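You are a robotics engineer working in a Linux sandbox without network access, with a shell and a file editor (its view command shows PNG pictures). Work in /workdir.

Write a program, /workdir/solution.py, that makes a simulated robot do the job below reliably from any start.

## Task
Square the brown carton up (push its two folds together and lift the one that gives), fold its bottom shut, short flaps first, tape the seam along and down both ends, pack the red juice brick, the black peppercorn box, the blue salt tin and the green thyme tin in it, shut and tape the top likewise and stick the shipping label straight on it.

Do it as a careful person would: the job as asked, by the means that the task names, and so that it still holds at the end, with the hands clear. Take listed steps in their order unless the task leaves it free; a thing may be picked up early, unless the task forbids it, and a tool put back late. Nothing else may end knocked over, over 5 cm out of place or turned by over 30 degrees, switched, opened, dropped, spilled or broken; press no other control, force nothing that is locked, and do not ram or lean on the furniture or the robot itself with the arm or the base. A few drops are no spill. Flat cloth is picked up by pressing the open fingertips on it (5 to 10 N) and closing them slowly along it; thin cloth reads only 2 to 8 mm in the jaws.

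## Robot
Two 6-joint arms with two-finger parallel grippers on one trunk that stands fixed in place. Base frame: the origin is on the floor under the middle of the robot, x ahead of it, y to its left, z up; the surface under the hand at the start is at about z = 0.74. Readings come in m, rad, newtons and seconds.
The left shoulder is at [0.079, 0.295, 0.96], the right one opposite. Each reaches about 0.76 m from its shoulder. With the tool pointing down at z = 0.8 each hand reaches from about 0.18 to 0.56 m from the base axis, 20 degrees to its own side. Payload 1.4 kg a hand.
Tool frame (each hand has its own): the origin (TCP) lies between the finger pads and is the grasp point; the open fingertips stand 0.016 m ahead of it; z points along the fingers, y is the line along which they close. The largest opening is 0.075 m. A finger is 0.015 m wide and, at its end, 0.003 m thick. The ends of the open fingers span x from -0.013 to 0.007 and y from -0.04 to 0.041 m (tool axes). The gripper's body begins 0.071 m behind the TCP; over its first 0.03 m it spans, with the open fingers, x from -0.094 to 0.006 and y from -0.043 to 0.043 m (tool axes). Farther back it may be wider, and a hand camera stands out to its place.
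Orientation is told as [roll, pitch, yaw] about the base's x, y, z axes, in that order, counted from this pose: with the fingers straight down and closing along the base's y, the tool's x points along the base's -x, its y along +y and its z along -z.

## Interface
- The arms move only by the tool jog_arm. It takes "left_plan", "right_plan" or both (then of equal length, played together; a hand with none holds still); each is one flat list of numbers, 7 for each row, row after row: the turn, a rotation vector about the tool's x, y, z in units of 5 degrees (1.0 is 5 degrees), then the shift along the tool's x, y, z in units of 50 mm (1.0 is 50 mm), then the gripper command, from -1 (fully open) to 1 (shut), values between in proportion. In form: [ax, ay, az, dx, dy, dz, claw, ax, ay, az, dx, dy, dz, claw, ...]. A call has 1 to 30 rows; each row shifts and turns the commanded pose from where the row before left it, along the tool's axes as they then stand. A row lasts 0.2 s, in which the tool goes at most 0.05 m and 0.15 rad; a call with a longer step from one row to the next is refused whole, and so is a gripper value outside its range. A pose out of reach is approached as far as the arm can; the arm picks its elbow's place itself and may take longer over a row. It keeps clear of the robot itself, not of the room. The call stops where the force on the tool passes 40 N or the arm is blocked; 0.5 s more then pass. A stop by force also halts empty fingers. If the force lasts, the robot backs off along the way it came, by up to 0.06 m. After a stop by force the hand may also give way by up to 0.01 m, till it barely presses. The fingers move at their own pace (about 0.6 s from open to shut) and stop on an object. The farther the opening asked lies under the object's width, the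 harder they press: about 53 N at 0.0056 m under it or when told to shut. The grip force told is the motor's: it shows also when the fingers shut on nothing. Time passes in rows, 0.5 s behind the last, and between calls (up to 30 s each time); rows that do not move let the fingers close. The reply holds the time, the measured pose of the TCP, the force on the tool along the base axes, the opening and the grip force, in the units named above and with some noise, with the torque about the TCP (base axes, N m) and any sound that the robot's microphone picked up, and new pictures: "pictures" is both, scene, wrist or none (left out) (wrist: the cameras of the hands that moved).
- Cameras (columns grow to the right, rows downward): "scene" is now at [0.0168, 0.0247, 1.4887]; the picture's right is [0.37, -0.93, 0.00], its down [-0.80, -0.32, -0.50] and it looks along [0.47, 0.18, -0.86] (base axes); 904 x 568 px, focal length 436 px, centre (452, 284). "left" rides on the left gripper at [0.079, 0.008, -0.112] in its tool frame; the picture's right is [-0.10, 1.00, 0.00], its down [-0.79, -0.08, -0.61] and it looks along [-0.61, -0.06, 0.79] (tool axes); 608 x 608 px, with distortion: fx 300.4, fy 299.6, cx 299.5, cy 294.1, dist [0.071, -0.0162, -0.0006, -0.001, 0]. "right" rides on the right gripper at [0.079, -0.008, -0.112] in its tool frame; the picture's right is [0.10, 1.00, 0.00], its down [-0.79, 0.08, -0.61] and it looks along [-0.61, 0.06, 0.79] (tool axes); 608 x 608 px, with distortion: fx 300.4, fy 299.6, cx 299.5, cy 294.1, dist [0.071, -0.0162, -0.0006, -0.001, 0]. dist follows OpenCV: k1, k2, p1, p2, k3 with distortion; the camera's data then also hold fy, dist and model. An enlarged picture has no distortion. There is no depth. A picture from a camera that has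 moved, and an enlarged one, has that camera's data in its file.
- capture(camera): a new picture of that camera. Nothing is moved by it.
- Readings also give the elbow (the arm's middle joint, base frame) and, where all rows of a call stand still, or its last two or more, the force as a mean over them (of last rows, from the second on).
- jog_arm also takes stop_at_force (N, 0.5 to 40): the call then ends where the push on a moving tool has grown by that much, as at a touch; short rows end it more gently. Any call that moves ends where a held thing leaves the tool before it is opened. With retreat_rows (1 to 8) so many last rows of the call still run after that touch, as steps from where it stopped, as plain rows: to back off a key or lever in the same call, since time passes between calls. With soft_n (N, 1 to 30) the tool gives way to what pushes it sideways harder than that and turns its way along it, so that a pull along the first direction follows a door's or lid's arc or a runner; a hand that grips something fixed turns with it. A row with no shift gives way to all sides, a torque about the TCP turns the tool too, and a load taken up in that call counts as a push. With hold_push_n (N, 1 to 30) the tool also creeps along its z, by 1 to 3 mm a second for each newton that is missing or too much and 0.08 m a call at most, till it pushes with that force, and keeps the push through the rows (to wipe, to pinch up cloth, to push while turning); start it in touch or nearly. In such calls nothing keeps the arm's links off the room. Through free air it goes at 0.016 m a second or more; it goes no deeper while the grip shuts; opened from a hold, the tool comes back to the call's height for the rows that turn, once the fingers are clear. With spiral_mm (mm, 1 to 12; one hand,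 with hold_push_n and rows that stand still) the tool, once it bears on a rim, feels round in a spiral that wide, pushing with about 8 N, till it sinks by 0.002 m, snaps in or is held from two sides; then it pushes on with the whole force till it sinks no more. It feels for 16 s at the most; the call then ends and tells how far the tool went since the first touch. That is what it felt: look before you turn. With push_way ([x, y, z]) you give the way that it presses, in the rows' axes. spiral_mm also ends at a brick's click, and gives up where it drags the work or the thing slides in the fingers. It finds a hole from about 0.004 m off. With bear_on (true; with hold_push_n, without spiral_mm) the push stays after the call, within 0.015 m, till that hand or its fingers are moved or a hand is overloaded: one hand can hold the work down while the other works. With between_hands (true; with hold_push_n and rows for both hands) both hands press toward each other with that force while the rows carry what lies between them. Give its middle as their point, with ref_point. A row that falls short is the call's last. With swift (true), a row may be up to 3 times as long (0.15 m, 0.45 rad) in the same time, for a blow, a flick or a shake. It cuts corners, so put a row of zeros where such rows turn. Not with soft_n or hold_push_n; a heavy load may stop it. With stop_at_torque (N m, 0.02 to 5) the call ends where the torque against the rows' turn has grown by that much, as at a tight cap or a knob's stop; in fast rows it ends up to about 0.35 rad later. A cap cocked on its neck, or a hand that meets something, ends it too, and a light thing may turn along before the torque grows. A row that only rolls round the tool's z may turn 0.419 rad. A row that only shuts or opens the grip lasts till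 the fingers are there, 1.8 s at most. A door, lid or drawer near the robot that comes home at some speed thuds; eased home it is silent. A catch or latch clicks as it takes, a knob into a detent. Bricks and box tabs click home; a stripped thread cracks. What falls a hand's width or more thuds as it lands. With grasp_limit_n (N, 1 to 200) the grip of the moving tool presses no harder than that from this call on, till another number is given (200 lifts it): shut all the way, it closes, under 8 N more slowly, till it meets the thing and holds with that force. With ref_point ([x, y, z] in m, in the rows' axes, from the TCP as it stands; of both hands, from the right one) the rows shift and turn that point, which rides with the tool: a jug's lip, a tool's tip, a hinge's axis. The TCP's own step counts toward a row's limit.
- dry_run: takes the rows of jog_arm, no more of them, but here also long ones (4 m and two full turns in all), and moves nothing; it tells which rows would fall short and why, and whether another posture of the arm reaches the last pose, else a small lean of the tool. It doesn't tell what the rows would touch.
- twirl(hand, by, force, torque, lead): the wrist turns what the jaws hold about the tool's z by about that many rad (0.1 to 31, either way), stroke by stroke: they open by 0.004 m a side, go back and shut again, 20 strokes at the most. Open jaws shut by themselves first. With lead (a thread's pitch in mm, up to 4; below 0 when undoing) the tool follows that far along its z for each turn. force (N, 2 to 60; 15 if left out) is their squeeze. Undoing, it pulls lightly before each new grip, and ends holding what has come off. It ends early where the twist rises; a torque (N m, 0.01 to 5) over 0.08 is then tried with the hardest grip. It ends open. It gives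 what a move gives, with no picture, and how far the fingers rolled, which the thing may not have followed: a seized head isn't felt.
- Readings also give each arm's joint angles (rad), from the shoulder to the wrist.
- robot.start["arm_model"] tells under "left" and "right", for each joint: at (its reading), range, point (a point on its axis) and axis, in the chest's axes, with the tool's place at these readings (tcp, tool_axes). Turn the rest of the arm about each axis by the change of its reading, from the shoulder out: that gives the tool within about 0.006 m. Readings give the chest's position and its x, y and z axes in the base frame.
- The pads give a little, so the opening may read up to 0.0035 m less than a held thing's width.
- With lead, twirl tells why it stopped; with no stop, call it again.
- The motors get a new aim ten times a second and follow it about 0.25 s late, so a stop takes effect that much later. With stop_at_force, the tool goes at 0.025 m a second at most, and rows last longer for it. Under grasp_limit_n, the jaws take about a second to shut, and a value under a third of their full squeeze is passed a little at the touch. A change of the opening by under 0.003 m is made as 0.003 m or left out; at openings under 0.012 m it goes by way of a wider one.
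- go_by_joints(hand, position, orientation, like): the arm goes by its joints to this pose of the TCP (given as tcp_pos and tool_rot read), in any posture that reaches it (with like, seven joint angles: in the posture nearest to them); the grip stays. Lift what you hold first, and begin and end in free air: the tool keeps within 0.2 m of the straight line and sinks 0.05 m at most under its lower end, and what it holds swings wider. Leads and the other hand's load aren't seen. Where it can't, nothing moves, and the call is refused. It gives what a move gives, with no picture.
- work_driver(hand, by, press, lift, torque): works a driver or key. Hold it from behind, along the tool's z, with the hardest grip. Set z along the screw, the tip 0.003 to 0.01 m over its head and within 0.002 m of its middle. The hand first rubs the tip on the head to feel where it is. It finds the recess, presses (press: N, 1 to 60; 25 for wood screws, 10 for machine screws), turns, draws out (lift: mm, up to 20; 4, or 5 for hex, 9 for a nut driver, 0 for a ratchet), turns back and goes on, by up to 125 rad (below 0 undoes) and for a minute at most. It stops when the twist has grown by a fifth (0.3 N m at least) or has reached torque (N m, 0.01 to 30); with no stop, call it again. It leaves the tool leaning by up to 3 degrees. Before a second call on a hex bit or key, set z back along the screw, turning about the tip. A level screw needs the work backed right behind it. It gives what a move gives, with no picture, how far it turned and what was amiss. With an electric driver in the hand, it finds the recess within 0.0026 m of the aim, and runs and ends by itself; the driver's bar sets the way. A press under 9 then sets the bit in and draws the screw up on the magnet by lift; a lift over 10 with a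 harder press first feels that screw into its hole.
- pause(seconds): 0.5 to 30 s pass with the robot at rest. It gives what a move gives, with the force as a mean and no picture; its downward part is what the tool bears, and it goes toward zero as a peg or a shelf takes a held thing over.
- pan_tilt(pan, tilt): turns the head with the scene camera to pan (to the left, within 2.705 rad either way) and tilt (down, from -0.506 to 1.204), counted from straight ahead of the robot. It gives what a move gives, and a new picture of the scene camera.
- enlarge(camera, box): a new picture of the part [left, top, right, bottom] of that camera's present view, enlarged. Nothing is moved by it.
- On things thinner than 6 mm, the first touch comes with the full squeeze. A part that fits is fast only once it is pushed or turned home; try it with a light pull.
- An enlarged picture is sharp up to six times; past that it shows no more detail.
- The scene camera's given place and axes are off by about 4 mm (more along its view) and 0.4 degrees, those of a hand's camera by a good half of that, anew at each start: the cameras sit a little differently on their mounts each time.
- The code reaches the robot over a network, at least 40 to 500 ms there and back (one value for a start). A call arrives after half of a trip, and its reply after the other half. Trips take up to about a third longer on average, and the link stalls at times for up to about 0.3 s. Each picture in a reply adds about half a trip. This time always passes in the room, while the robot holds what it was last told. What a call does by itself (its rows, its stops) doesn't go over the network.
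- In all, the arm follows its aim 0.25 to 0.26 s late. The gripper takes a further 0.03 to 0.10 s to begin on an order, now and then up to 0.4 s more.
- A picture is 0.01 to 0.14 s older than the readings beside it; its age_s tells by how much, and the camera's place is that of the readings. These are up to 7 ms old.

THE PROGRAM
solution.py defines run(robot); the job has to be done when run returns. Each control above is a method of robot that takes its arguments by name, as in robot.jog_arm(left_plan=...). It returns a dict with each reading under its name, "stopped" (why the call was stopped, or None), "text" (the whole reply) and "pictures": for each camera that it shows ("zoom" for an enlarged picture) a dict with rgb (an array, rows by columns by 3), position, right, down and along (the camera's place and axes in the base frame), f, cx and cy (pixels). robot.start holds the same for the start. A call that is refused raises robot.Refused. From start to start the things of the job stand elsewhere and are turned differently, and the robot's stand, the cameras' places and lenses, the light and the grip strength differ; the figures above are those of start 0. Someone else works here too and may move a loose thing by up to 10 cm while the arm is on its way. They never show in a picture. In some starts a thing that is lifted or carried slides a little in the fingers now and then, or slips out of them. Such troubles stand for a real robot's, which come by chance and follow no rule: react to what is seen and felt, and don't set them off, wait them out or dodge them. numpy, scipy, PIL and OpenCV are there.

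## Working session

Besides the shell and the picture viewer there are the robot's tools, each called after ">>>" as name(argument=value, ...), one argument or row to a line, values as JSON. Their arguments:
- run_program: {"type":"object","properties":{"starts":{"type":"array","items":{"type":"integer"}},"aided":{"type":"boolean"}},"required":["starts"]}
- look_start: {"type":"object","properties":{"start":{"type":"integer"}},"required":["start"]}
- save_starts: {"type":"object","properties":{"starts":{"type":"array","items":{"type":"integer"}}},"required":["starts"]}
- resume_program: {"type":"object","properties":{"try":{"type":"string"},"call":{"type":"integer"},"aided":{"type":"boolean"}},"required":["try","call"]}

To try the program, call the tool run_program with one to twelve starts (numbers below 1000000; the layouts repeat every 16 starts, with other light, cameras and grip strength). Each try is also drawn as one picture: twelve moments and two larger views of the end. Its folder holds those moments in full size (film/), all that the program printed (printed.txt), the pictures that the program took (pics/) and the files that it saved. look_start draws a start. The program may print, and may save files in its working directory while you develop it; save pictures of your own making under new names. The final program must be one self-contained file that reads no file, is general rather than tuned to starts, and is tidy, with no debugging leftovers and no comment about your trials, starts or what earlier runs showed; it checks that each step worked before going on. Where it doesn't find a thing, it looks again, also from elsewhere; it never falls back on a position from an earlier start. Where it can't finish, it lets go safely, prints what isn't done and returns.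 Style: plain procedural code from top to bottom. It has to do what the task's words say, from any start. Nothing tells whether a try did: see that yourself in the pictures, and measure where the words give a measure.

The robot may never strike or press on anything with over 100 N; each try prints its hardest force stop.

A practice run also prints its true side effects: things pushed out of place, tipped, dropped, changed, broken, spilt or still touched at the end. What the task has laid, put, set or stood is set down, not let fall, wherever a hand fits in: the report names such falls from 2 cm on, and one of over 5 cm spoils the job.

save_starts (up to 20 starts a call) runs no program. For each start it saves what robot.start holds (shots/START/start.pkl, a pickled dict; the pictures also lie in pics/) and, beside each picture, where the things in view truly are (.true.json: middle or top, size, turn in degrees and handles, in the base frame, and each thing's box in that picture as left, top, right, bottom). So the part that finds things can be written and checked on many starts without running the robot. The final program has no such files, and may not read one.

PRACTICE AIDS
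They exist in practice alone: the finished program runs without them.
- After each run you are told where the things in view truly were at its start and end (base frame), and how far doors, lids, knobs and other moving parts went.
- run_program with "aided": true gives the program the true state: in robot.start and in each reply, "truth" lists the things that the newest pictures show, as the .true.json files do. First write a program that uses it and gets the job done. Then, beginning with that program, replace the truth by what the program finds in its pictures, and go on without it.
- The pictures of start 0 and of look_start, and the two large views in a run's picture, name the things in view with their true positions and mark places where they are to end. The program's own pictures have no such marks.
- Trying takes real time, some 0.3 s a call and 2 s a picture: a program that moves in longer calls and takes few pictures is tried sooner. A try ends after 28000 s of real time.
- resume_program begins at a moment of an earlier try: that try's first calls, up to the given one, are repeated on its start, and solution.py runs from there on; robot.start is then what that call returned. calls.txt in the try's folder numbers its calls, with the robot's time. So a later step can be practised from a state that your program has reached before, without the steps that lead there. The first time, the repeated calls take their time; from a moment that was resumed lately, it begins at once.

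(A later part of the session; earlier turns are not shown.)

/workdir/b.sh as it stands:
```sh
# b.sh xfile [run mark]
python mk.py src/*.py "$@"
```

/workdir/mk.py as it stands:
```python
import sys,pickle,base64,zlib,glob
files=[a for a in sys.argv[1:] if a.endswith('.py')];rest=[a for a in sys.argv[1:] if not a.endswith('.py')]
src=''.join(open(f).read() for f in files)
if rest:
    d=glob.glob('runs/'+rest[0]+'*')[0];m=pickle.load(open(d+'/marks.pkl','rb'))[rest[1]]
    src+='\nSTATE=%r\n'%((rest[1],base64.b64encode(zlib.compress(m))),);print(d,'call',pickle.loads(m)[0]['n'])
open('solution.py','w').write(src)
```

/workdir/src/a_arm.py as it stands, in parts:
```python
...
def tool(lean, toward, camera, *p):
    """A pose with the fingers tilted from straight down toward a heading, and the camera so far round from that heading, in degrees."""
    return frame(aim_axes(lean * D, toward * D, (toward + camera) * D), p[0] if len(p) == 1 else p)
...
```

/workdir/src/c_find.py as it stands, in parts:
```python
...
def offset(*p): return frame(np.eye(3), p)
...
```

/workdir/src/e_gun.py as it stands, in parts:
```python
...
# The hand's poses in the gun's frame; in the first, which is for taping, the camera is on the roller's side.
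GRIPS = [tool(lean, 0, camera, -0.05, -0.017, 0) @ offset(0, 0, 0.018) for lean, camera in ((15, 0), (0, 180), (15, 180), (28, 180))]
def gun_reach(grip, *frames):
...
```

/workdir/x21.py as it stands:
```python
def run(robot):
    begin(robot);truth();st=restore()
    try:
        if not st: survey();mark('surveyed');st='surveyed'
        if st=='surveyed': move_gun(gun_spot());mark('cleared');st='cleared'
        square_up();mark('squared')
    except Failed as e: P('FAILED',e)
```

View /workdir/runs/084_start16/pics/107_right.png

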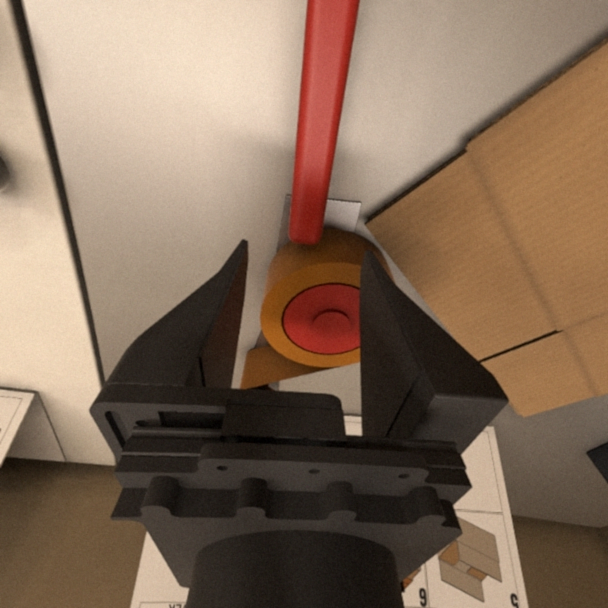

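```bash
cd /workdir && python - <<'E'
s=open('src/e_gun.py').read()
s=s.replace("GRIPS = [tool(lean, 0, camera, -0.05, -0.017, 0) @ offset(0, 0, 0.018) for lean, camera in ((15, 0), (0, 180), (15, 180), (28, 180))]","GRIPS = [tool(lean, 0, camera, x, -0.017, 0) @ offset(0, 0, 0.018) for lean, camera, x in ((15, 0, -0.05), (15, 180, -0.06), (0, 180, -0.068), (28, 180, -0.055))]")
open('src/e_gun.py','w').write(s)
E
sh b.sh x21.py
```

```text
(no output)
```

>>> run_program(
  starts=[16,19,20,23,31],
  aided=true,
)

```text
start 16: the program ran to its end; ended at 224 s after 139 calls; force stops 0; side effects: kit carton back is still touched; kit carton back bottom is still touched; picture: runs/085_start16/film.png
truly, at the start (base frame, m): brown carton middle [0.449, -0.025, 0.742], turned -124.0 degrees; red juice brick middle [0.367, 0.168, 0.758], turned -97.0 degrees; brown carton inside top [0.41, 0.001, 0.818], turned -124.0 degrees; black peppercorn box middle [0.488, 0.368, 0.755], turned 29.0 degrees; blue salt tin middle [0.378, 0.344, 0.76], turned 135.0 degrees; green thyme tin middle [0.45, 0.18, 0.759], turned -50.0 degrees; shipping label middle [0.592, 0.208, 0.815], turned -95.0 degrees; brown carton back bottom flap middle [0.289, -0.098, 0.751], turned to 0.0 degrees (shut 90.0, open 0.0); brown carton right bottom flap middle [0.276, -0.125, 0.744], turned to -0.0 degrees (shut 90.0, open 0.0); brown carton front bottom flap middle [0.373, 0.026, 0.742], turned to 0.0 degrees (shut 90.0, open 0.0); brown carton left bottom flap middle [0.394, 0.049, 0.748], turned to 0.0 degrees (shut 90.0, open 0.0); brown carton back wall middle [0.365, -0.149, 0.751], turned to 178.0 degrees (shut 90.0, open 0.0); brown carton left wall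 middle [0.466, 0.0, 0.748], turned to 2.0 degrees (shut 90.0, open 0.0); brown carton back top flap middle [0.441, -0.2, 0.751], turned to 0.0 degrees (shut 90.0, open 0.0); brown carton front top flap middle [0.525, -0.076, 0.742], turned to 0.0 degrees (shut 90.0, open 0.0); brown carton left top flap middle [0.538, -0.049, 0.748], turned to 0.0 degrees (shut 90.0, open 0.0)
truly, at the end (base frame, m): brown carton middle [0.477, -0.022, 0.745], turned -82.0 degrees; red juice brick middle [0.405, 0.253, 0.758], turned -95.0 degrees; brown carton inside top [0.431, -0.031, 0.822], turned -82.0 degrees; black peppercorn box middle [0.488, 0.368, 0.755], turned 29.0 degrees; blue salt tin middle [0.378, 0.344, 0.76], turned 135.0 degrees; green thyme tin middle [0.45, 0.18, 0.759], turned -50.0 degrees; shipping label middle [0.592, 0.208, 0.815], turned -95.0 degrees; brown carton right wall middle [0.502, -0.2, 0.742], turned to 2.0 degrees (shut 90.0, open 0.0); brown carton back wall middle [0.498, -0.17, 0.749], turned to 178.0 degrees (shut 90.0, open 0.0); brown carton back bottom flap middle [0.41, -0.183, 0.763], turned to -21.5 degrees (shut 90.0, open 0.0); brown carton right bottom flap middle [0.415, -0.212, 0.742], turned to 0.0 degrees (shut 90.0, open 0.0); brown carton right top flap middle [0.589, -0.188, 0.742], turned to 0.1 degrees (shut 90.0, open 0.0); brown carton back top flap middle [0.588, -0.158, 0.749], turned to 0.3 degrees (shut 90.0, open 0.0); brown carton front bottom flap middle [0.386, -0.035, 0.745], turned to 0.0 degrees (shut 90.0, open 0.0); brown carton left bottom flap middle [0.386, -0.004, 0.753], turned to 0.4 degrees (shut 90.0, open 0.0); brown carton front top flap middle [0.567, -0.009, 0.745], turned to 0.0 degrees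 (shut 90.0, open 0.0)
truly, parts that move: brown carton back bottom flap turns from 90 (shut) to 0 (open) degrees: 0 at the start, -21.5 to 0.3 on the way, -21.5 at the end; brown carton right bottom flap turns from 90 (shut) to 0 (open) degrees: -0 at the start, -0 to -0 on the way, 0 at the end; brown carton front bottom flap turns from 90 (shut) to 0 (open) degrees: 0 at the start, -0.1 to 0 on the way, 0 at the end; brown carton left bottom flap turns from 90 (shut) to 0 (open) degrees: 0 at the start, 0 to 0.4 on the way, 0.4 at the end; brown carton back wall turns from 90 (shut) to 0 (open) degrees: 178 at the start, 178 to 178 on the way, 178 at the end; brown carton left wall turns from 90 (shut) to 0 (open) degrees: 2 at the start, 2 to 2 on the way, 2 at the end; brown carton back top flap turns from 90 (shut) to 0 (open) degrees: 0 at the start, 0 to 0.5 on the way, 0.3 at the end; brown carton front top flap turns from 90 (shut) to 0 (open) degrees: 0 at the start, 0 to 0 on the way, 0 at the end

start 19: the program ran to its end; ended at 233 s after 149 calls; force stops 0; side effects: kit carton back is still touched; kit carton back bottom is still touched; picture: runs/085_start19/film.png
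truly, at the start (base frame, m): brown carton middle [0.394, -0.03, 0.742], turned 7.0 degrees; red juice brick middle [0.422, 0.218, 0.758], turned 29.0 degrees; brown carton inside top [0.399, -0.077, 0.818], turned 7.0 degrees; black peppercorn box middle [0.312, 0.229, 0.755], turned -145.0 degrees; blue salt tin middle [0.492, 0.33, 0.76], turned -139.0 degrees; green thyme tin middle [0.337, 0.319, 0.759], turned -91.0 degrees; shipping label middle [0.535, 0.188, 0.815], turned -89.0 degrees; brown carton left wall middle [0.364, -0.034, 0.748], turned to 2.0 degrees (shut 90.0, open 0.0); brown carton left bottom flap middle [0.374, -0.121, 0.748], turned to 0.0 degrees (shut 90.0, open 0.0); brown carton left top flap middle [0.354, 0.053, 0.748], turned to 0.0 degrees (shut 90.0, open 0.0); brown carton front bottom flap middle [0.404, -0.121, 0.742], turned to 0.0 degrees (shut 90.0, open 0.0); brown carton front top flap middle [0.383, 0.06, 0.742], turned to 0.0 degrees (shut 90.0, open 0.0); label feeder middle [0.561, 0.189, 0.777], turned -89.0 degrees; brown carton back wall middle [0.543, -0.013, 0.751], turned to 178.0 degrees (shut 90.0, open 0.0); brown carton back bottom flap middle [0.553, -0.104, 0.751], turned to 0.0 degrees (shut 90.0, open 0.0); red tape gun middle [0.455, -0.279, 0.769], turned 5.0 degrees
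truly, at the end (base frame, m): brown carton middle [0.508, -0.059, 0.745], turned -94.0 degrees; red juice brick middle [0.422, 0.218, 0.758], turned 29.0 degrees; brown carton inside top [0.461, -0.058, 0.822], turned -94.0 degrees; black peppercorn box middle [0.312, 0.229, 0.755], turned -145.0 degrees; blue salt tin middle [0.492, 0.33, 0.76], turned -139.0 degrees; green thyme tin middle [0.337, 0.319, 0.759], turned -91.0 degrees; shipping label middle [0.535, 0.188, 0.815], turned -89.0 degrees; brown carton right wall middle [0.495, -0.239, 0.742], turned to 2.0 degrees (shut 90.0, open 0.0); brown carton back wall middle [0.497, -0.209, 0.749], turned to 178.0 degrees (shut 90.0, open 0.0); brown carton back bottom flap middle [0.408, -0.203, 0.763], turned to -21.0 degrees (shut 90.0, open 0.0); brown carton right bottom flap middle [0.408, -0.232, 0.742], turned to 0.0 degrees (shut 90.0, open 0.0); brown carton right top flap middle [0.582, -0.245, 0.742], turned to 0.0 degrees (shut 90.0, open 0.0); brown carton back top flap middle [0.588, -0.215, 0.749], turned to -0.2 degrees (shut 90.0, open 0.0); brown carton front bottom flap middle [0.417, -0.053, 0.745], turned to 0.0 degrees (shut 90.0, open 0.0); brown carton left bottom flap middle [0.423, -0.023, 0.753], turned to 0.0 degrees (shut 90.0, open 0.0); brown carton front top flap middle [0.599, -0.066, 0.745], turned to 0.0 degrees (shut 90.0, open 0.0)
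truly, parts that move: brown carton left wall turns from 90 (shut) to 0 (open) degrees: 2 at the start, 2 to 2 on the way, 2 at the end; brown carton left bottom flap turns from 90 (shut) to 0 (open) degrees: 0 at the start, 0 to 0 on the way, 0 at the end; brown carton left top flap turns from 90 (shut) to 0 (open) degrees: 0 at the start, 0 to 0.4 on the way, 0.3 at the end; brown carton front bottom flap turns from 90 (shut) to 0 (open) degrees: 0 at the start, 0 to 0 on the way, 0 at the end; brown carton front top flap turns from 90 (shut) to 0 (open) degrees: 0 at the start, 0 to 0 on the way, 0 at the end; brown carton back wall turns from 90 (shut) to 0 (open) degrees: 178 at the start, 178 to 178 on the way, 178 at the end; brown carton back bottom flap turns from 90 (shut) to 0 (open) degrees: 0 at the start, -21 to 0.5 on the way, -21 at the end; brown carton back top flap turns from 90 (shut) to 0 (open) degrees: 0 at the start, -0.2 to 0 on the way, -0.2 at the end

start 20: the program ran to its end; ended at 444 s after 285 calls; force stops 0; side effects: none; picture: runs/085_start20/film.png
truly, at the start (base frame, m): brown carton middle [0.459, 0.059, 0.742], turned -111.0 degrees; red juice brick middle [0.337, 0.388, 0.758], turned 155.0 degrees; brown carton inside top [0.415, 0.075, 0.818], turned -111.0 degrees; black peppercorn box middle [0.408, 0.307, 0.755], turned 179.0 degrees; blue salt tin middle [0.515, 0.23, 0.76], turned -92.0 degrees; green thyme tin middle [0.543, 0.374, 0.759], turned 81.0 degrees; shipping label middle [0.619, 0.225, 0.815], turned -108.0 degrees; brown carton back bottom flap middle [0.32, -0.049, 0.751], turned to 0.0 degrees (shut 90.0, open 0.0); brown carton back wall middle [0.406, -0.081, 0.751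], turned to 178.0 degrees (shut 90.0, open 0.0); brown carton front bottom flap middle [0.374, 0.091, 0.742], turned to 0.0 degrees (shut 90.0, open 0.0); brown carton left bottom flap middle [0.389, 0.118, 0.748], turned to 0.0 degrees (shut 90.0, open 0.0); brown carton left wall middle [0.47, 0.087, 0.748], turned to 2.0 degrees (shut 90.0, open 0.0); brown carton back top flap middle [0.491, -0.114, 0.751], turned to 0.0 degrees (shut 90.0, open 0.0); brown carton front top flap middle [0.545, 0.026, 0.742], turned to 0.0 degrees (shut 90.0, open 0.0); brown carton left top flap middle [0.552, 0.055, 0.748], turned to 0.0 degrees (shut 90.0, open 0.0); red tape gun middle [0.481, -0.293, 0.769], turned 13.0 degrees
truly, at the end (base frame, m): brown carton middle [0.535, -0.022, 0.742], turned -104.0 degrees; red juice brick middle [0.337, 0.388, 0.758], turned 155.0 degrees; brown carton inside top [0.49, -0.011, 0.819], turned -104.0 degrees; black peppercorn box middle [0.408, 0.307, 0.755], turned 179.0 degrees; blue salt tin middle [0.515, 0.23, 0.76], turned -92.0 degrees; green thyme tin middle [0.543, 0.374, 0.759], turned 81.0 degrees; shipping label middle [0.619, 0.225, 0.815], turned -108.0 degrees; red tape gun middle [0.331, -0.324, 0.769], turned -92.0 degrees; purple shallot pot middle [0.35, -0.52, 0.76], turned 90.0 degrees; blue thyme pot middle [0.425, -0.52, 0.76], turned 90.0 degrees; brown carton back bottom flap middle [0.419, -0.148, 0.779], turned to -38.2 degrees (shut 90.0, open 0.0); green chives pot middle [0.35, -0.595, 0.76], turned 90.0 degrees
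truly, parts that move: brown carton back bottom flap turns from 90 (shut) to 0 (open) degrees: 0 at the start, -74 to 0.4 on the way, -38.2 at the end; brown carton back wall turns from 90 (shut) to 0 (open) degrees: 178 at the start, 163.7 to 178 on the way, 176.2 at the end; brown carton front bottom flap turns from 90 (shut) to 0 (open) degrees: 0 at the start, -3.9 to 0 on the way, -0 at the end; brown carton left bottom flap turns from 90 (shut) to 0 (open) degrees: 0 at the start, 0 to 0.5 on the way, 0.4 at the end; brown carton left wall turns from 90 (shut) to 0 (open) degrees: 2 at the start, 2 to 16.3 on the way, 3.8 at the end; brown carton back top flap turns from 90 (shut) to 0 (open) degrees: 0 at the start, 0 to 0.5 on the way, 0.2 at the end; brown carton front top flap turns from 90 (shut) to 0 (open) degrees: 0 at the start, 0 to 0.7 on the way, 0.5 at the end; brown carton left top flap turns from 90 (shut) to 0 (open) degrees: 0 at the start, -0.1 to 0 on the way, -0.1 at the end

start 23: the program ran to its end; ended at 196 s after 128 calls; force stops 0; side effects: none; picture: runs/085_start23/film.png
truly, at the start (base frame, m): brown carton middle [0.391, -0.005, 0.742], turned -87.0 degrees; red juice brick middle [0.306, 0.318, 0.758], turned 68.0 degrees; brown carton inside top [0.344, -0.008, 0.818], turned -87.0 degrees; black peppercorn box middle [0.524, 0.302, 0.755], turned 74.0 degrees; blue salt tin middle [0.318, 0.199, 0.76], turned 167.0 degrees; green thyme tin middle [0.189, 0.181, 0.759], turned -144.0 degrees; shipping label middle [0.549, 0.151, 0.815], turned -92.0 degrees; brown carton left bottom flap middle [0.302, 0.021, 0.748], turned to 0.0 degrees (shut 90.0, open 0.0); brown carton front bottom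 flap middle [0.3, -0.01, 0.742], turned to 0.0 degrees (shut 90.0, open 0.0); brown carton left wall middle [0.39, 0.025, 0.748], turned to 2.0 degrees (shut 90.0, open 0.0); brown carton back bottom flap middle [0.307, -0.159, 0.751], turned to 0.0 degrees (shut 90.0, open 0.0); brown carton back wall middle [0.398, -0.155, 0.751], turned to 178.0 degrees (shut 90.0, open 0.0); brown carton left top flap middle [0.477, 0.029, 0.748], turned to 0.0 degrees (shut 90.0, open 0.0); brown carton front top flap middle [0.482, -0.001, 0.742], turned to 0.0 degrees (shut 90.0, open 0.0); brown carton back top flap middle [0.489, -0.151, 0.751], turned to 0.0 degrees (shut 90.0, open 0.0); label feeder middle [0.575, 0.15, 0.777], turned -92.0 degrees
truly, at the end (base frame, m): brown carton middle [0.391, -0.005, 0.742], turned -87.0 degrees; red juice brick middle [0.306, 0.318, 0.758], turned 68.0 degrees; brown carton inside top [0.344, -0.008, 0.818], turned -87.0 degrees; black peppercorn box middle [0.524, 0.302, 0.755], turned 74.0 degrees; blue salt tin middle [0.318, 0.199, 0.76], turned 167.0 degrees; green thyme tin middle [0.189, 0.181, 0.759], turned -144.0 degrees; shipping label middle [0.549, 0.151, 0.815], turned -92.0 degrees; red tape gun middle [0.391, -0.364, 0.769], turned 25.0 degrees; blue thyme pot middle [0.325, -0.57, 0.76], turned 90.0 degrees; purple shallot pot middle [0.25, -0.57, 0.76], turned 90.0 degrees
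truly, parts that move: brown carton left bottom flap turns from 90 (shut) to 0 (open) degrees: 0 at the start, 0 to 0 on the way, 0 at the end; brown carton front bottom flap turns from 90 (shut) to 0 (open) degrees: 0 at the start, 0 to 0 on the way, 0 at the end; brown carton left wall turns from 90 (shut) to 0 (open) degrees: 2 at the start, 2 to 2 on the way, 2 at the end; brown carton back bottom flap turns from 90 (shut) to 0 (open) degrees: 0 at the start, 0 to 0 on the way, 0 at the end; brown carton back wall turns from 90 (shut) to 0 (open) degrees: 178 at the start, 178 to 178 on the way, 178 at the end; brown carton left top flap turns from 90 (shut) to 0 (open) degrees: 0 at the start, 0 to 0 on the way, 0 at the end; brown carton front top flap turns from 90 (shut) to 0 (open) degrees: 0 at the start, 0 to 0 on the way, 0 at the end; brown carton back top flap turns from 90 (shut) to 0 (open) degrees: 0 at the start, 0 to 0 on the way, 0 at the end

start 31: the program ran to its end; ended at 320 s after 192 calls; force stops 0; side effects: kit carton back is still touched; kit carton back bottom is still touched; picture: runs/085_start31/film.png
truly, at the start (base frame, m): brown carton middle [0.521, 0.04, 0.742], turned -93.0 degrees; red juice brick middle [0.347, 0.281, 0.758], turned 82.0 degrees; brown carton inside top [0.474, 0.043, 0.818], turned -93.0 degrees; black peppercorn box middle [0.457, 0.31, 0.755], turned 103.0 degrees; blue salt tin middle [0.431, 0.206, 0.76], turned -78.0 degrees; green thyme tin middle [0.441, 0.4, 0.759], turned 178.0 degrees; shipping label middle [0.578, 0.312, 0.815], turned -73.0 degrees; brown carton back bottom flap middle [0.421, -0.104, 0.751], turned to 0.0 degrees (shut 90.0, open 0.0);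 brown carton front bottom flap middle [0.43, 0.045, 0.742], turned to 0.0 degrees (shut 90.0, open 0.0); brown carton left bottom flap middle [0.435, 0.075, 0.748], turned to 0.0 degrees (shut 90.0, open 0.0); brown carton right bottom flap middle [0.424, -0.135, 0.744], turned to -0.0 degrees (shut 90.0, open 0.0); brown carton back wall middle [0.513, -0.109, 0.751], turned to 178.0 degrees (shut 90.0, open 0.0); brown carton left wall middle [0.522, 0.07, 0.748], turned to 2.0 degrees (shut 90.0, open 0.0); label feeder middle [0.602, 0.32, 0.777], turned -73.0 degrees; red tape gun middle [0.481, -0.286, 0.769], turned 12.0 degrees; brown carton left top flap middle [0.61, 0.066, 0.748], turned to 0.0 degrees (shut 90.0, open 0.0)
truly, at the end (base frame, m): brown carton middle [0.549, 0.043, 0.745], turned -90.0 degrees; red juice brick middle [0.347, 0.281, 0.758], turned 82.0 degrees; brown carton inside top [0.502, 0.04, 0.822], turned -90.0 degrees; black peppercorn box middle [0.457, 0.31, 0.755], turned 103.0 degrees; blue salt tin middle [0.431, 0.206, 0.76], turned -78.0 degrees; green thyme tin middle [0.441, 0.4, 0.759], turned 178.0 degrees; shipping label middle [0.578, 0.312, 0.815], turned -73.0 degrees; brown carton right wall middle [0.549, -0.138, 0.742], turned to 2.0 degrees (shut 90.0, open 0.0); brown carton back wall middle [0.549, -0.108, 0.749], turned to 178.0 degrees (shut 90.0, open 0.0); brown carton back bottom flap middle [0.465, -0.108, 0.773], turned to -38.3 degrees (shut 90.0, open 0.0); brown carton right bottom flap middle [0.461, -0.137, 0.742], turned to 0.0 degrees (shut 90.0, open 0.0); brown carton right top flap middle [0.636, -0.138, 0.742], turned to 0.4 degrees (shut 90.0, open 0.0); brown carton back top flap middle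 [0.64, -0.108, 0.749], turned to 0.0 degrees (shut 90.0, open 0.0); brown carton front bottom flap middle [0.457, 0.043, 0.746], turned to 0.6 degrees (shut 90.0, open 0.0); brown carton left bottom flap middle [0.461, 0.072, 0.753], turned to -0.3 degrees (shut 90.0, open 0.0); brown carton left wall middle [0.549, 0.072, 0.753], turned to 2.0 degrees (shut 90.0, open 0.0)
truly, parts that move: brown carton back bottom flap turns from 90 (shut) to 0 (open) degrees: 0 at the start, -56 to 0.5 on the way, -38.3 at the end; brown carton front bottom flap turns from 90 (shut) to 0 (open) degrees: 0 at the start, -0.3 to 0.7 on the way, 0.6 at the end; brown carton left bottom flap turns from 90 (shut) to 0 (open) degrees: 0 at the start, -0.3 to 0.4 on the way, -0.3 at the end; brown carton right bottom flap turns from 90 (shut) to 0 (open) degrees: -0 at the start, -0.1 to 0.6 on the way, 0 at the end; brown carton back wall turns from 90 (shut) to 0 (open) degrees: 178 at the start, 177.9 to 178 on the way, 178 at the end; brown carton left wall turns from 90 (shut) to 0 (open) degrees: 2 at the start, 2 to 2.1 on the way, 2 at the end; brown carton left top flap turns from 90 (shut) to 0 (open) degrees: 0 at the start, -0.2 to 0 on the way, -0.2 at the end; brown carton back top flap turns from 90 (shut) to 0 (open) degrees: 0 at the start, 0 to 0 on the way, 0 at the end
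```

```bash
cd /workdir && for s in 16 19; do echo "=== $s"; sed -n '/MARK surveyed/,$p' runs/085_start$s/log.txt | grep -vE '^#1[01][0-9] |chose' | sed 's/  */ /g; s/\[ /[/g; s/ \]/]/g' | cut -c1-190 | tail -48; done; cat runs/085_start16/printed.txt | head
```

```text
=== 16
 at gun 0.92 [0.26 -0.477 0.769] 29 err [3 3 0] 1.7
MARK cleared 108
 == measured 0.90 front wall err None K [0.407 -0.086 0.746] long axis 55.3 skew 1.6 [[1, 0, 2, 0], [0, -1, -1, 0]]
 T None 
STEP part_walls 109 165
 search 1 price 0.39
 opening spot [0.46 -0.03] 11 1
 search -68.48 price 0.08
 search 1 price 0.07
 search 1 price 0.00
 T dragged ([0.462, -0.028, 0.742], -77.0, 0) 
 l [-0.087 0.063 0.007] [1.5 0.1 -4.] r [0.103 -0.213 0.014] [0.6 -0.3 -5.2]
#120 t=195.0 l p=[0.2858 0.3368 1.2073] F=[-0.8 -0.8 -0.2] o=0.0499
#121 t=198.1 r p=[0.3248 -0.3788 1.1387] F=[-0.9 -0.1 0.2] o=0.0499
 == measured 0.96 front wall err [0. 1. -0.] K [0.48 -0.099 0.746] long axis 102.3 skew 1.8 [[1, 0, 1, 1], [1, -1, 0, 0]]
 T ([0.464, -0.026, 0.742], -78.0, 0) 
 search 1 price 0.17
#123 t=201.8 r p=[0.4853 -0.192 0.7909] F=[-0.1 0.7 -0.3] o=0.0000
#124 t=203.1 r p=[0.4934 -0.1895 0.7689] F=[-0.4 1.5 -2.4] o=0.0000
#125 t=204.0 r p=[0.4884 -0.1892 0.762] F=[-0.5 1.3 -1.9] o=0.0000
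#126 t=205.5 r p=[0.4868 -0.1921 0.7491] F=[0.2 0.6 -11.7] o=0.0000
#127 t=210.0 l p=[0.3507 -0.183 0.7858] F=[0.7 -0.2 -1.] o=0.0000
#128 t=211.3 l p=[0.3489 -0.1825 0.7545] F=[1.5 -0.8 -1.3] o=0.0000
#129 t=212.2 l p=[0.35 -0.1854 0.7556] F=[1.5 -0.7 -1.4] o=0.0000
#130 t=213.3 l p=[0.3491 -0.187 0.7451] F=[1.7 -0.3 -1.8] o=0.0000
 T table ([0.464, -0.026, 0.745], -78.0, 2) 
 l [-0.147 -0.133 0.005] [1.6 -0.6 -1.8] r [-0.013 -0.168 0.009] [0.4 0.5 -11.8]
#131 t=215.2 l p=[0.368 -0.1816 0.7429] F=[2.8 -0.2 -1.8] o=0.0000
#132 t=216.4 l p=[0.3687 -0.1814 0.7442] F=[4.2 0.8 0.] o=0.0000 | r p=[0.4848 -0.1924 0.7483] F=[-2.8 -0.2 -13.3] o=0.0000
 T edge ([0.464, -0.026, 0.745], -78.0, 2) 
 l [-0.126 -0.132 0.004] [4.3 -0.1 0.] r [-0.015 -0.167 0.008] [-2.8 0.4 -13.3]
#133 t=217.6 l p=[0.3693 -0.1813 0.7465] F=[2.9 1. 1.8] o=0.0000
#134 t=218.7 l p=[0.3699 -0.1805 0.7544] F=[2.1 1.7 2.6] o=0.0000
 T flap ([0.465, -0.026, 0.745], -78.0, 2) bbf:-7
 l [-0.125 -0.131 0.014] [2.5 1.2 2.6] r [-0.015 -0.168 0.008] [-2.8 0.4 -13.4]
#135 t=219.8 l p=[0.372 -0.1758 0.762] F=[1.1 2.4 4.5] o=0.0000
#136 t=220.7 l p=[0.3722 -0.1715 0.7634] F=[1.4 2. 5.7] o=0.0000
 T flap ([0.473, -0.022, 0.745], -81.0, 2) bbf:-14
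 l [-0.121 -0.123 0.023] [1.8 1.7 5.7] r [-0.015 -0.166 0.008] [-2.8 0.1 -13.2]
#137 t=221.5 l p=[0.3731 -0.171 0.7664] F=[1. 1.8 7.9] o=0.0000 left hand out of reach, approached as far as the arm can: row 1 (row 1: the arm would meet the other arm; short by 0.004 m and
!! None
 ft [-1.8, -10.9, -8.3] [-1.9, 0.7, 13.0]
TROUBLE out of reach
#138 t=222.6 l p=[0.3709 -0.1683 0.7659] F=[1.3 -0.9 -0.4] o=0.0115
#139 t=223.6 l p=[0.3719 -0.1682 0.7688] F=[6.2 -2.9 -1.9] o=0.0115 left hand out of reach, approached as far as the arm can: row 1 (row 1: the arm would meet the other arm; short by 0.009 m
!! None
 ft [-0.7, -12.5, -7.6] [-1.5, 0.7, 13.7]
FAILED out of reach
=== 19
 search 1 price 0.00
#121 t=187.9 r p=[0.4683 -0.2679 0.7935] F=[0.5 -0.4 -1.2] o=0.0498
#122 t=191.1 l p=[0.4194 0.0192 0.7925] F=[0.5 -0.1 -1.1] o=0.0501
#123 t=192.4 r p=[0.4816 -0.2664 0.7673] F=[0. -0.7 -2.7] o=0.0498
#124 t=193.3 r p=[0.4749 -0.2676 0.7614] F=[-0.3 -0.5 -1.7] o=0.0498
#125 t=194.6 l p=[0.4255 0.0138 0.769] F=[1.1 -0.3 -3.4] o=0.0501
#126 t=195.4 l p=[0.4209 0.0189 0.7616] F=[0.7 -0.2 -2.5] o=0.0501
#127 t=196.7 r p=[0.4722 -0.2675 0.7517] F=[0.2 -0.1 -6.2] o=0.0497 | l p=[0.4173 0.0223 0.7509] F=[0.6 -0.6 -6.7] o=0.0499
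#128 t=199.4 r p=[0.3961 -0.2698 0.751] F=[-1.8 0.5 -6.4] o=0.0497 | l p=[0.4948 0.0099 0.7547] F=[0.3 -1.2 -5.5] o=0.0499
 T dragged ([0.498, -0.062, 0.744], -92.0, 1) 
 l [0.018 0.064 0.015] [0.2 -1.2 -5.5] r [-0.095 -0.21 0.011] [-1.8 0.6 -6.4]
#129 t=201.1 r p=[0.3962 -0.2705 0.783] F=[0.3 0.5 3.5] o=0.0498 | l p=[0.4758 0.0169 0.7782] F=[-0.4 -0.5 3.1] o=0.0501
#130 t=204.8 l p=[0.2799 0.3317 1.1925] F=[-0.2 -0.4 -0.3] o=0.0501
#131 t=207.2 r p=[0.3078 -0.3783 1.152] F=[-0.8 1.1 0.8] o=0.0498
 == measured 0.97 front wall err [-2. -1. -0.] K [0.491 -0.136 0.746] long axis 89.6 skew 1.9 [[1, 0, 2, 0], [1, -1, -1, 0]]
 T ([0.494, -0.06, 0.742], -91.0, 0) 
 search 0.68 price 0.20
#133 t=210.7 r p=[0.4762 -0.23 0.7912] F=[-0. 0.8 -0.7] o=0.0000
#134 t=212.2 r p=[0.4818 -0.2242 0.7664] F=[-0. 1.3 -1.7] o=0.0000
#135 t=213.1 r p=[0.4805 -0.2244 0.764] F=[-0.3 1.3 -1.7] o=0.0000
#136 t=214.8 r p=[0.4776 -0.2297 0.7511] F=[0.2 1. -12.5] o=0.0000
#137 t=219.1 l p=[0.3465 -0.1879 0.7828] F=[0.8 0.1 0.1] o=0.0000
#138 t=220.4 l p=[0.3458 -0.1884 0.7551] F=[1. -0.2 0.] o=0.0000
#139 t=221.3 l p=[0.347 -0.1903 0.7562] F=[0.5 -0.1 -0.2] o=0.0000
#140 t=222.3 l p=[0.3487 -0.1922 0.7463] F=[0.8 -0. -1.3] o=0.0000
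 T table ([0.494, -0.06, 0.745], -91.0, 2) 
 l [-0.142 -0.133 0.006] [0.8 -0. -1.3] r [-0.013 -0.168 0.011] [0.1 0.8 -12.3]
#141 t=224.2 l p=[0.365 -0.1916 0.7422] F=[2.5 -0.4 -1.7] o=0.0000
#142 t=225.5 l p=[0.3659 -0.191 0.7434] F=[4.1 0. 0.1] o=0.0000 | r p=[0.476 -0.2279 0.7514] F=[-2.8 0.8 -14.4] o=0.0000
 T edge ([0.494, -0.06, 0.745], -91.0, 2) 
 l [-0.125 -0.131 0.003] [4.1 0.1 0.1] r [-0.015 -0.167 0.011] [-2.8 0.8 -14.4]
#143 t=226.6 l p=[0.3665 -0.191 0.7444] F=[2. 0.9 2.2] o=0.0000
#144 t=227.7 l p=[0.3672 -0.1908 0.7543] F=[2. 1.4 3.] o=0.0000
 T flap ([0.495, -0.06, 0.745], -91.0, 2) bbf:-7
 l [-0.124 -0.131 0.014] [2. 1.4 3.] r [-0.015 -0.167 0.011] [-2.7 0.8 -14.3]
#145 t=228.9 l p=[0.3696 -0.1864 0.7605] F=[1.4 1.6 4.7] o=0.0000
#146 t=229.8 l p=[0.3712 -0.1852 0.7646] F=[1.4 1.4 5.8] o=0.0000
 T flap ([0.501, -0.059, 0.745], -93.0, 2) bbf:-14
 l [-0.12 -0.126 0.025] [1.4 1.4 5.8] r [-0.014 -0.166 0.011] [-2.8 0.3 -14.1]
#147 t=230.8 l p=[0.3731 -0.1837 0.7686] F=[0.8 1.4 7.7] o=0.0000 left hand out of reach, approached as far as the arm can: row 2 (row 2: the arm would meet the other arm; short by 0.011 m a
!! None
 ft [-2.1, -8.1, -7.0] [2.8, 0.8, 14.5]
TROUBLE out of reach
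#148 t=231.7 l p=[0.3718 -0.1809 0.7682] F=[0.6 -0.5 -0.2] o=0.0114
#149 t=232.6 l p=[0.3719 -0.1809 0.7681] F=[5.5 -3. -1.3] o=0.0114 left hand out of reach, approached as far as the arm can: row 1 (row 1: the arm would meet the other arm; short by 0.01 m a
!! None
 ft [-3.4, -4.5, -6.6] [3.5, 0.1, 14.7]
FAILED out of reach
```

```bash
cd /workdir && grep -E 'chose' runs/085_start16/log.txt | tail -5 | cut -c1-250; grep -E 'chose' runs/085_start19/log.txt | tail -5| cut -c1-250; for s in 20 31; do echo "=== $s"; sed -n '/MARK cleared/,$p' runs/085_start$s/log.txt | grep -E ' T |^      |TROUBLE|FAILED|STEP|==|!!|spot|chose|reach' | sed 's/  */ /g; s/\[ /[/g; s/ \]/]/g' | cut -c1-170 | head -52; done; sed -n '/MARK surveyed/,$p' runs/085_start23/log.txt | cut -c1-250 | head -30
```

```text
  chose right [42, 70, 90] 0.012 {}
  chose left [44, -20] 0.015 {}
  chose right [90, 120] 0.015 {}
  chose right [48, 80, 90] 0.012 {}
  chose left [0, 0] 0.02 {}
  chose right [42, 80, 90] 0.012 {}
  chose left [44, -10] 0.015 {}
  chose right [90, 120] 0.015 {}
  chose right [42, 80, 90] 0.012 {}
  chose left [0, 0] 0.02 {}
=== 20
 == measured 0.88 front wall err None K [0.43 -0.01 0.746] long axis 68.6 skew 1.7 [[0, 0, 1, 0], [0, -1, -1, 0]]
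 T None 
STEP part_walls 114 156
 opening spot [0.5 -0.005] -5 0.83
 chose left [44, -20] -0.0389 {'plate': ((-0.039), 1)}
 chose right [90, 120] 0.015 {}
 chose right [42, 110, 90] 0.012 {}
 chose left [-75, -0.03] -0.0097 {'label': ((-0.01), 1), 'blue salt tin': ((-0.007), 9)}
 chose right [60, 90, 90] 0.012 {}
 chose right [array([0. , -0.21, 0.]), 0, 40] 0.015 {}
 chose left [array([-0.09 , 0.065, 0.]), 14, -40] 0.015 {}
 T dragged ([0.498, 0.0, 0.742], -95.0, 0) 
 l [-0.101 0.066 0.008] [0.4 -1.5 -6.] r [-0.001 -0.21 0.013] [-0.6 -1.8 -7.4]
 == measured 0.96 front wall err [-2. -0. -0.] K [0.49 -0.075 0.746] long axis 85.3 skew 2.1 [[1, 1, 2, 0], [0, 0, 0, 0]]
 T ([0.498, 0.0, 0.742], -95.0, 0) 
 chose left [44, -10] 0.015 {}
 chose right [90, 120] 0.015 {}
 chose right [42, 90, 90] 0.012 {}
 chose left [-90, -0.03] 0.0086 {'label': ((0.009), 9)}
 chose right [42, 90, 90] 0.012 {}
 chose left [44, -10] 0.015 {}
 chose right [90, 120] 0.015 {}
 chose right [42, 90, 90] 0.012 {}
 T table ([0.498, 0.0, 0.745], -95.0, 2) 
 l [-0.145 -0.131 0.002] [1.5 -0.1 -1.6] r [-0.016 -0.168 0.011] [0.2 1. -12.4]
 T edge ([0.498, 0.0, 0.745], -95.0, 2) 
 l [-0.126 -0.129 0.002] [4.5 -0.2 -0.1] r [-0.017 -0.168 0.01] [-2.7 1. -14.3]
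 T flap ([0.498, 0.0, 0.745], -95.0, 2) bbf:-7
 l [-0.125 -0.129 0.012] [1.2 1.1 3.1] r [-0.017 -0.169 0.01] [-2.7 1.1 -14.3]
 T flap ([0.501, 0.0, 0.745], -96.0, 2) bbf:-15
 l [-0.122 -0.127 0.024] [0.5 1.6 6.7] r [-0.017 -0.167 0.01] [-2.7 0.7 -14.1]
 T flap ([0.501, 0.0, 0.745], -96.0, 2) bbf:-30
 l [-0.115 -0.127 0.042] [1.8 1.1 6.6] r [-0.017 -0.167 0.01] [-2.7 0.7 -14.1]
 T flap ([0.501, 0.0, 0.745], -96.0, 2) bbf:-46
 l [-0.103 -0.128 0.059] [3. 0.2 4.9] r [-0.017 -0.167 0.01] [-2.7 0.7 -14.1]
 T flap ([0.501, 0.0, 0.745], -96.0, 2) bbf:-59
 l [-0.089 -0.129 0.07] [1.6 0.5 3.8] r [-0.017 -0.167 0.01] [-2.7 0.7 -14.1]
 T pinned ([0.514, -0.002, 0.742], -100.0, 0) bbf:-45
 l [-0.073 -0.065 -0.002] [-0.2 0.5 -15.4] r [-0.021 -0.169 0.053] [0.5 -0.6 2.2]
 T wedged ([0.532, -0.016, 0.742], -104.0, 1) bbf:-63 lw:12 rw:12
 l [-0.058 -0.069 0.018] [3.7 0.4 -16.6] r [-0.021 -0.168 0.054] [0.5 -0.6 2.2]
 T lift ([0.532, -0.015, 0.742], -104.0, 1) bbf:-64 lw:12 rw:12
 l [-0.059 -0.068 0.018] [4.2 0.4 -16.6] r [-0.014 -0.195 0.061] [0. -0.6 1.6]
 T lift ([0.532, -0.015, 0.742], -104.0, 1) bbf:-64 lw:12 rw:12
 l [-0.059 -0.068 0.018] [4.2 0.4 -16.6] r [-0.015 -0.187 0.086] [-0.3 -2. 1.3]
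 T lift ([0.532, -0.015, 0.742], -104.0, 1) bbf:-64 lw:12 rw:12
 l [-0.059 -0.068 0.018] [4.2 0.4 -16.6] r [-0.016 -0.175 0.106] [0.1 -1.7 2.]
 T lift ([0.532, -0.015, 0.742], -104.0, 1) bbf:-64 lw:12 rw:12
 l [-0.059 -0.068 0.018] [4.2 0.4 -16.6] r [-0.013 -0.158 0.124] [-0.2 -1.8 2.8]
 == measured 0.93 front wall err [-2. -0. -0.] K [0.517 -0.089 0.746] long axis 76.4 skew 2.2 [[0, 1, -35, 0], [0, 0, 0, 0]]
 T ([0.536, -0.016, 0.742], -104.0, 0) 
STEP part_walls 171 256
=== 31
 == measured 0.95 front wall err [-1. -1. -0.] K [0.516 -0.035 0.747] long axis 86.9 skew 2.4 [[1, 1, 1, -1], [1, 0, 0, 0]]
 T ([0.521, 0.041, 0.742], -93.0, 0) 
STEP part_walls 114 176
 opening spot [0.52 0.04] -3 0.68
 chose left [44, -20] 0.015 {}
 chose right [90, 120] 0.015 {}
 chose right [42, 90, 90] 0.012 {}
 chose left [-60, -0.03] 0.0118 {'reach': ((0.14), 2, [-0.4, 1.3, 0.7, 1.1, -0.1, -0.8]), 'label': ((0.012), 1)}
 chose right [42, 70, 90] 0.012 {}
 chose left [44, -20] 0.015 {}
 chose right [90, 120] 0.015 {}
 chose right [42, 90, 90] 0.012 {}
 T table ([0.521, 0.04, 0.745], -93.0, 2) 
 l [-0.146 -0.13 0.003] [3.5 -1.2 -3.] r [-0.014 -0.171 0.01] [-0.1 0.9 -12.2]
 T edge ([0.521, 0.04, 0.745], -93.0, 2) 
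 l [-0.129 -0.131 0.003] [4.5 -0.3 -0.4] r [-0.017 -0.17 0.009] [-2.9 0.8 -13.9]
 T flap ([0.521, 0.04, 0.745], -93.0, 2) bbf:-8
 l [-0.128 -0.131 0.015] [2. 1. 2.8] r [-0.017 -0.17 0.009] [-2.9 0.8 -13.9]
 T flap ([0.527, 0.041, 0.745], -95.0, 2) bbf:-14
 l [-0.124 -0.125 0.024] [0.1 1.9 6.9] r [-0.016 -0.168 0.009] [-3. 0.4 -13.7]
 T flap ([0.528, 0.042, 0.745], -95.0, 2) bbf:-30
 l [-0.116 -0.125 0.044] [1.4 1.4 6.5] r [-0.017 -0.167 0.009] [-2.9 0.4 -13.7]
 T flap ([0.528, 0.042, 0.745], -95.0, 2) bbf:-44
 l [-0.105 -0.126 0.059] [1.4 0.9 5.] r [-0.017 -0.167 0.009] [-2.9 0.4 -13.7]
 T flap ([0.528, 0.042, 0.745], -95.0, 2) bbf:-56
 l [-0.093 -0.126 0.069] [2.1 0.3 4.1] r [-0.017 -0.167 0.009] [-2.9 0.4 -13.7]
!! stopped in row 6 (left hand): the arm was blocked; the commanded pose is now the measured one
TROUBLE stopped in row 6 (left hand): the arm was blocked; the commanded pose is now the measured one
 chose left [0, 0.3] 0.02 {}
 chose right [1, 0.3] 0.02 {}
 == measured 0.93 front wall err [-0. -0. -0.] K [0.584 -0.002 0.746] long axis 66.7 skew 2.0 [[0, 0, -2, 0], [1, 0, 0, 0]]
 T ([0.614, 0.067, 0.742], -113.0, 0) 
STEP part_walls 151 237
 opening spot [0.54 0.045] 3 0.98
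 chose left [44, 0] 0.015 {}
 chose right [90, 120] 0.015 {}
 chose right [42, 90, 90] 0.012 {}
 chose left [-60, -0.03] -1.1155 {'reach': ((-1.15), 0, [-0.1, 1.4, 0.3, 1.4, -0.1, -0.2]), 'carton': ((0.013), 9), 'label': ((-0.01), 9)}
 chose right [42, 70, -90] 0.0016 {'reach': ((0.02), 13, [0.6, 1.2, 0.4, 1.1, 0.1, -1.7])}
 chose right [array([0. , -0.21, 0.]), 14, 40] 0.015 {}
 chose left [array([-0.09 , 0.065, 0.]), 14, -40] 0.015 {}
 T dragged ([0.541, 0.053, 0.742], -84.0, 0) bbf:-27
 l [-0.096 0.064 0.009] [-1. -0.7 -5.9] r [0.011 -0.211 0.014] [-0. -1.5 -5.7]
 == measured 0.91 front wall err [-0. -0. -0.] K [0.549 -0.022 0.747] long axis 96.3 skew 2.4 [[0, 1, -2, 0], [1, 0, 1, 1]]
 T ([0.541, 0.053, 0.742], -84.0, 0) 
 chose left [44, 0] 0.015 {}
 chose right [75, 150] 0.015 {}
 chose right [42, 70, 90] 0.0057 {'reach': ((0.06), 6, [0.2, 1.2, 0.5, 1.3, 0.4, 0.5])}
 chose left [-90, -0.03] 0.015 {}
 chose right [42, 70, 90] 0.0075 {'reach': ((0.08), 0, [-0.1, 1.3, 0.6, 1.0, 0.8, 0.3])}
 chose right [array([-0.09, -0.21, 0.]), 0, 40] 0.015 {}
 chose left [array([0. , 0.065, 0.]), 14, -40] 0.015 {}
MARK surveyed 110
  search 0.45 price 0.42
  search 1 price 0.12
  gun spot [ 0.203 -0.476] 18 1 opening [ 0.48 -0.08] 3
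STEP carry_gun 110 165
  search 1 price 0.02
#111 t=174.8 r p=[ 0.3523 -0.4034  0.8318] F=[-0.4  0.5  0.4] o=0.0551
  at gun 0.75 [ 0.393 -0.361  0.769] 25 err [2 3 0] 0.3
TROUBLE the gun is not where it was
#113 t=176.0 r p=[ 0.3532 -0.4038  0.8308] F=[-0.2  0.1  0.8] o=0.0670
  chose right [1, 0.3] 0.02 {}
#114 t=177.9 r p=[ 0.3403 -0.4075  0.8851] F=[-0.2  0.2  2.5] o=0.0670
#115 t=180.0 r p=[ 0.3148 -0.3767  1.1378] F=[-1.8  0.4  2. ] o=0.0670
  at gun 0.94 [ 0.392 -0.363  0.769] 26 err [1 1 0] 0.6
STEP carry_gun 116 180
  search 1 price 0.02
#117 t=182.6 r p=[ 0.3519 -0.4023  0.8366] F=[ 0.6  0.  -3.4] o=0.0551
  at gun 0.74 [ 0.394 -0.361  0.769] 26 err [3 3 0] 0.6
TROUBLE the gun is not where it was
#119 t=183.8 r p=[ 0.3517 -0.4019  0.8361] F=[-0.   0.1  0.3] o=0.0670
  chose right [1, 0.3] 0.02 {}
#120 t=185.7 r p=[ 0.3388 -0.405   0.8894] F=[-0.5  0.2  3.4] o=0.0670
#121 t=187.8 r p=[ 0.314  -0.3765  1.1378] F=[-1.9  0.2  1.8] o=0.0670
  at gun 0.93 [ 0.392 -0.363  0.769] 26 err [1 1 0] 0.6
STEP carry_gun 122 188
  search 1 price 0.02
#123 t=190.4 r p=[ 0.3514 -0.4024  0.8355] F=[ 0.5  0.1 -2.7] o=0.0551
  at gun 0.71 [ 0.394 -0.36   0.769] 26 err [3 4 0] 0.7
TROUBLE the gun is not where it was
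#125 t=191.6 r p=[ 0.3512 -0.402   0.8353] F=[-0.   0.1  0.2] o=0.0670
```

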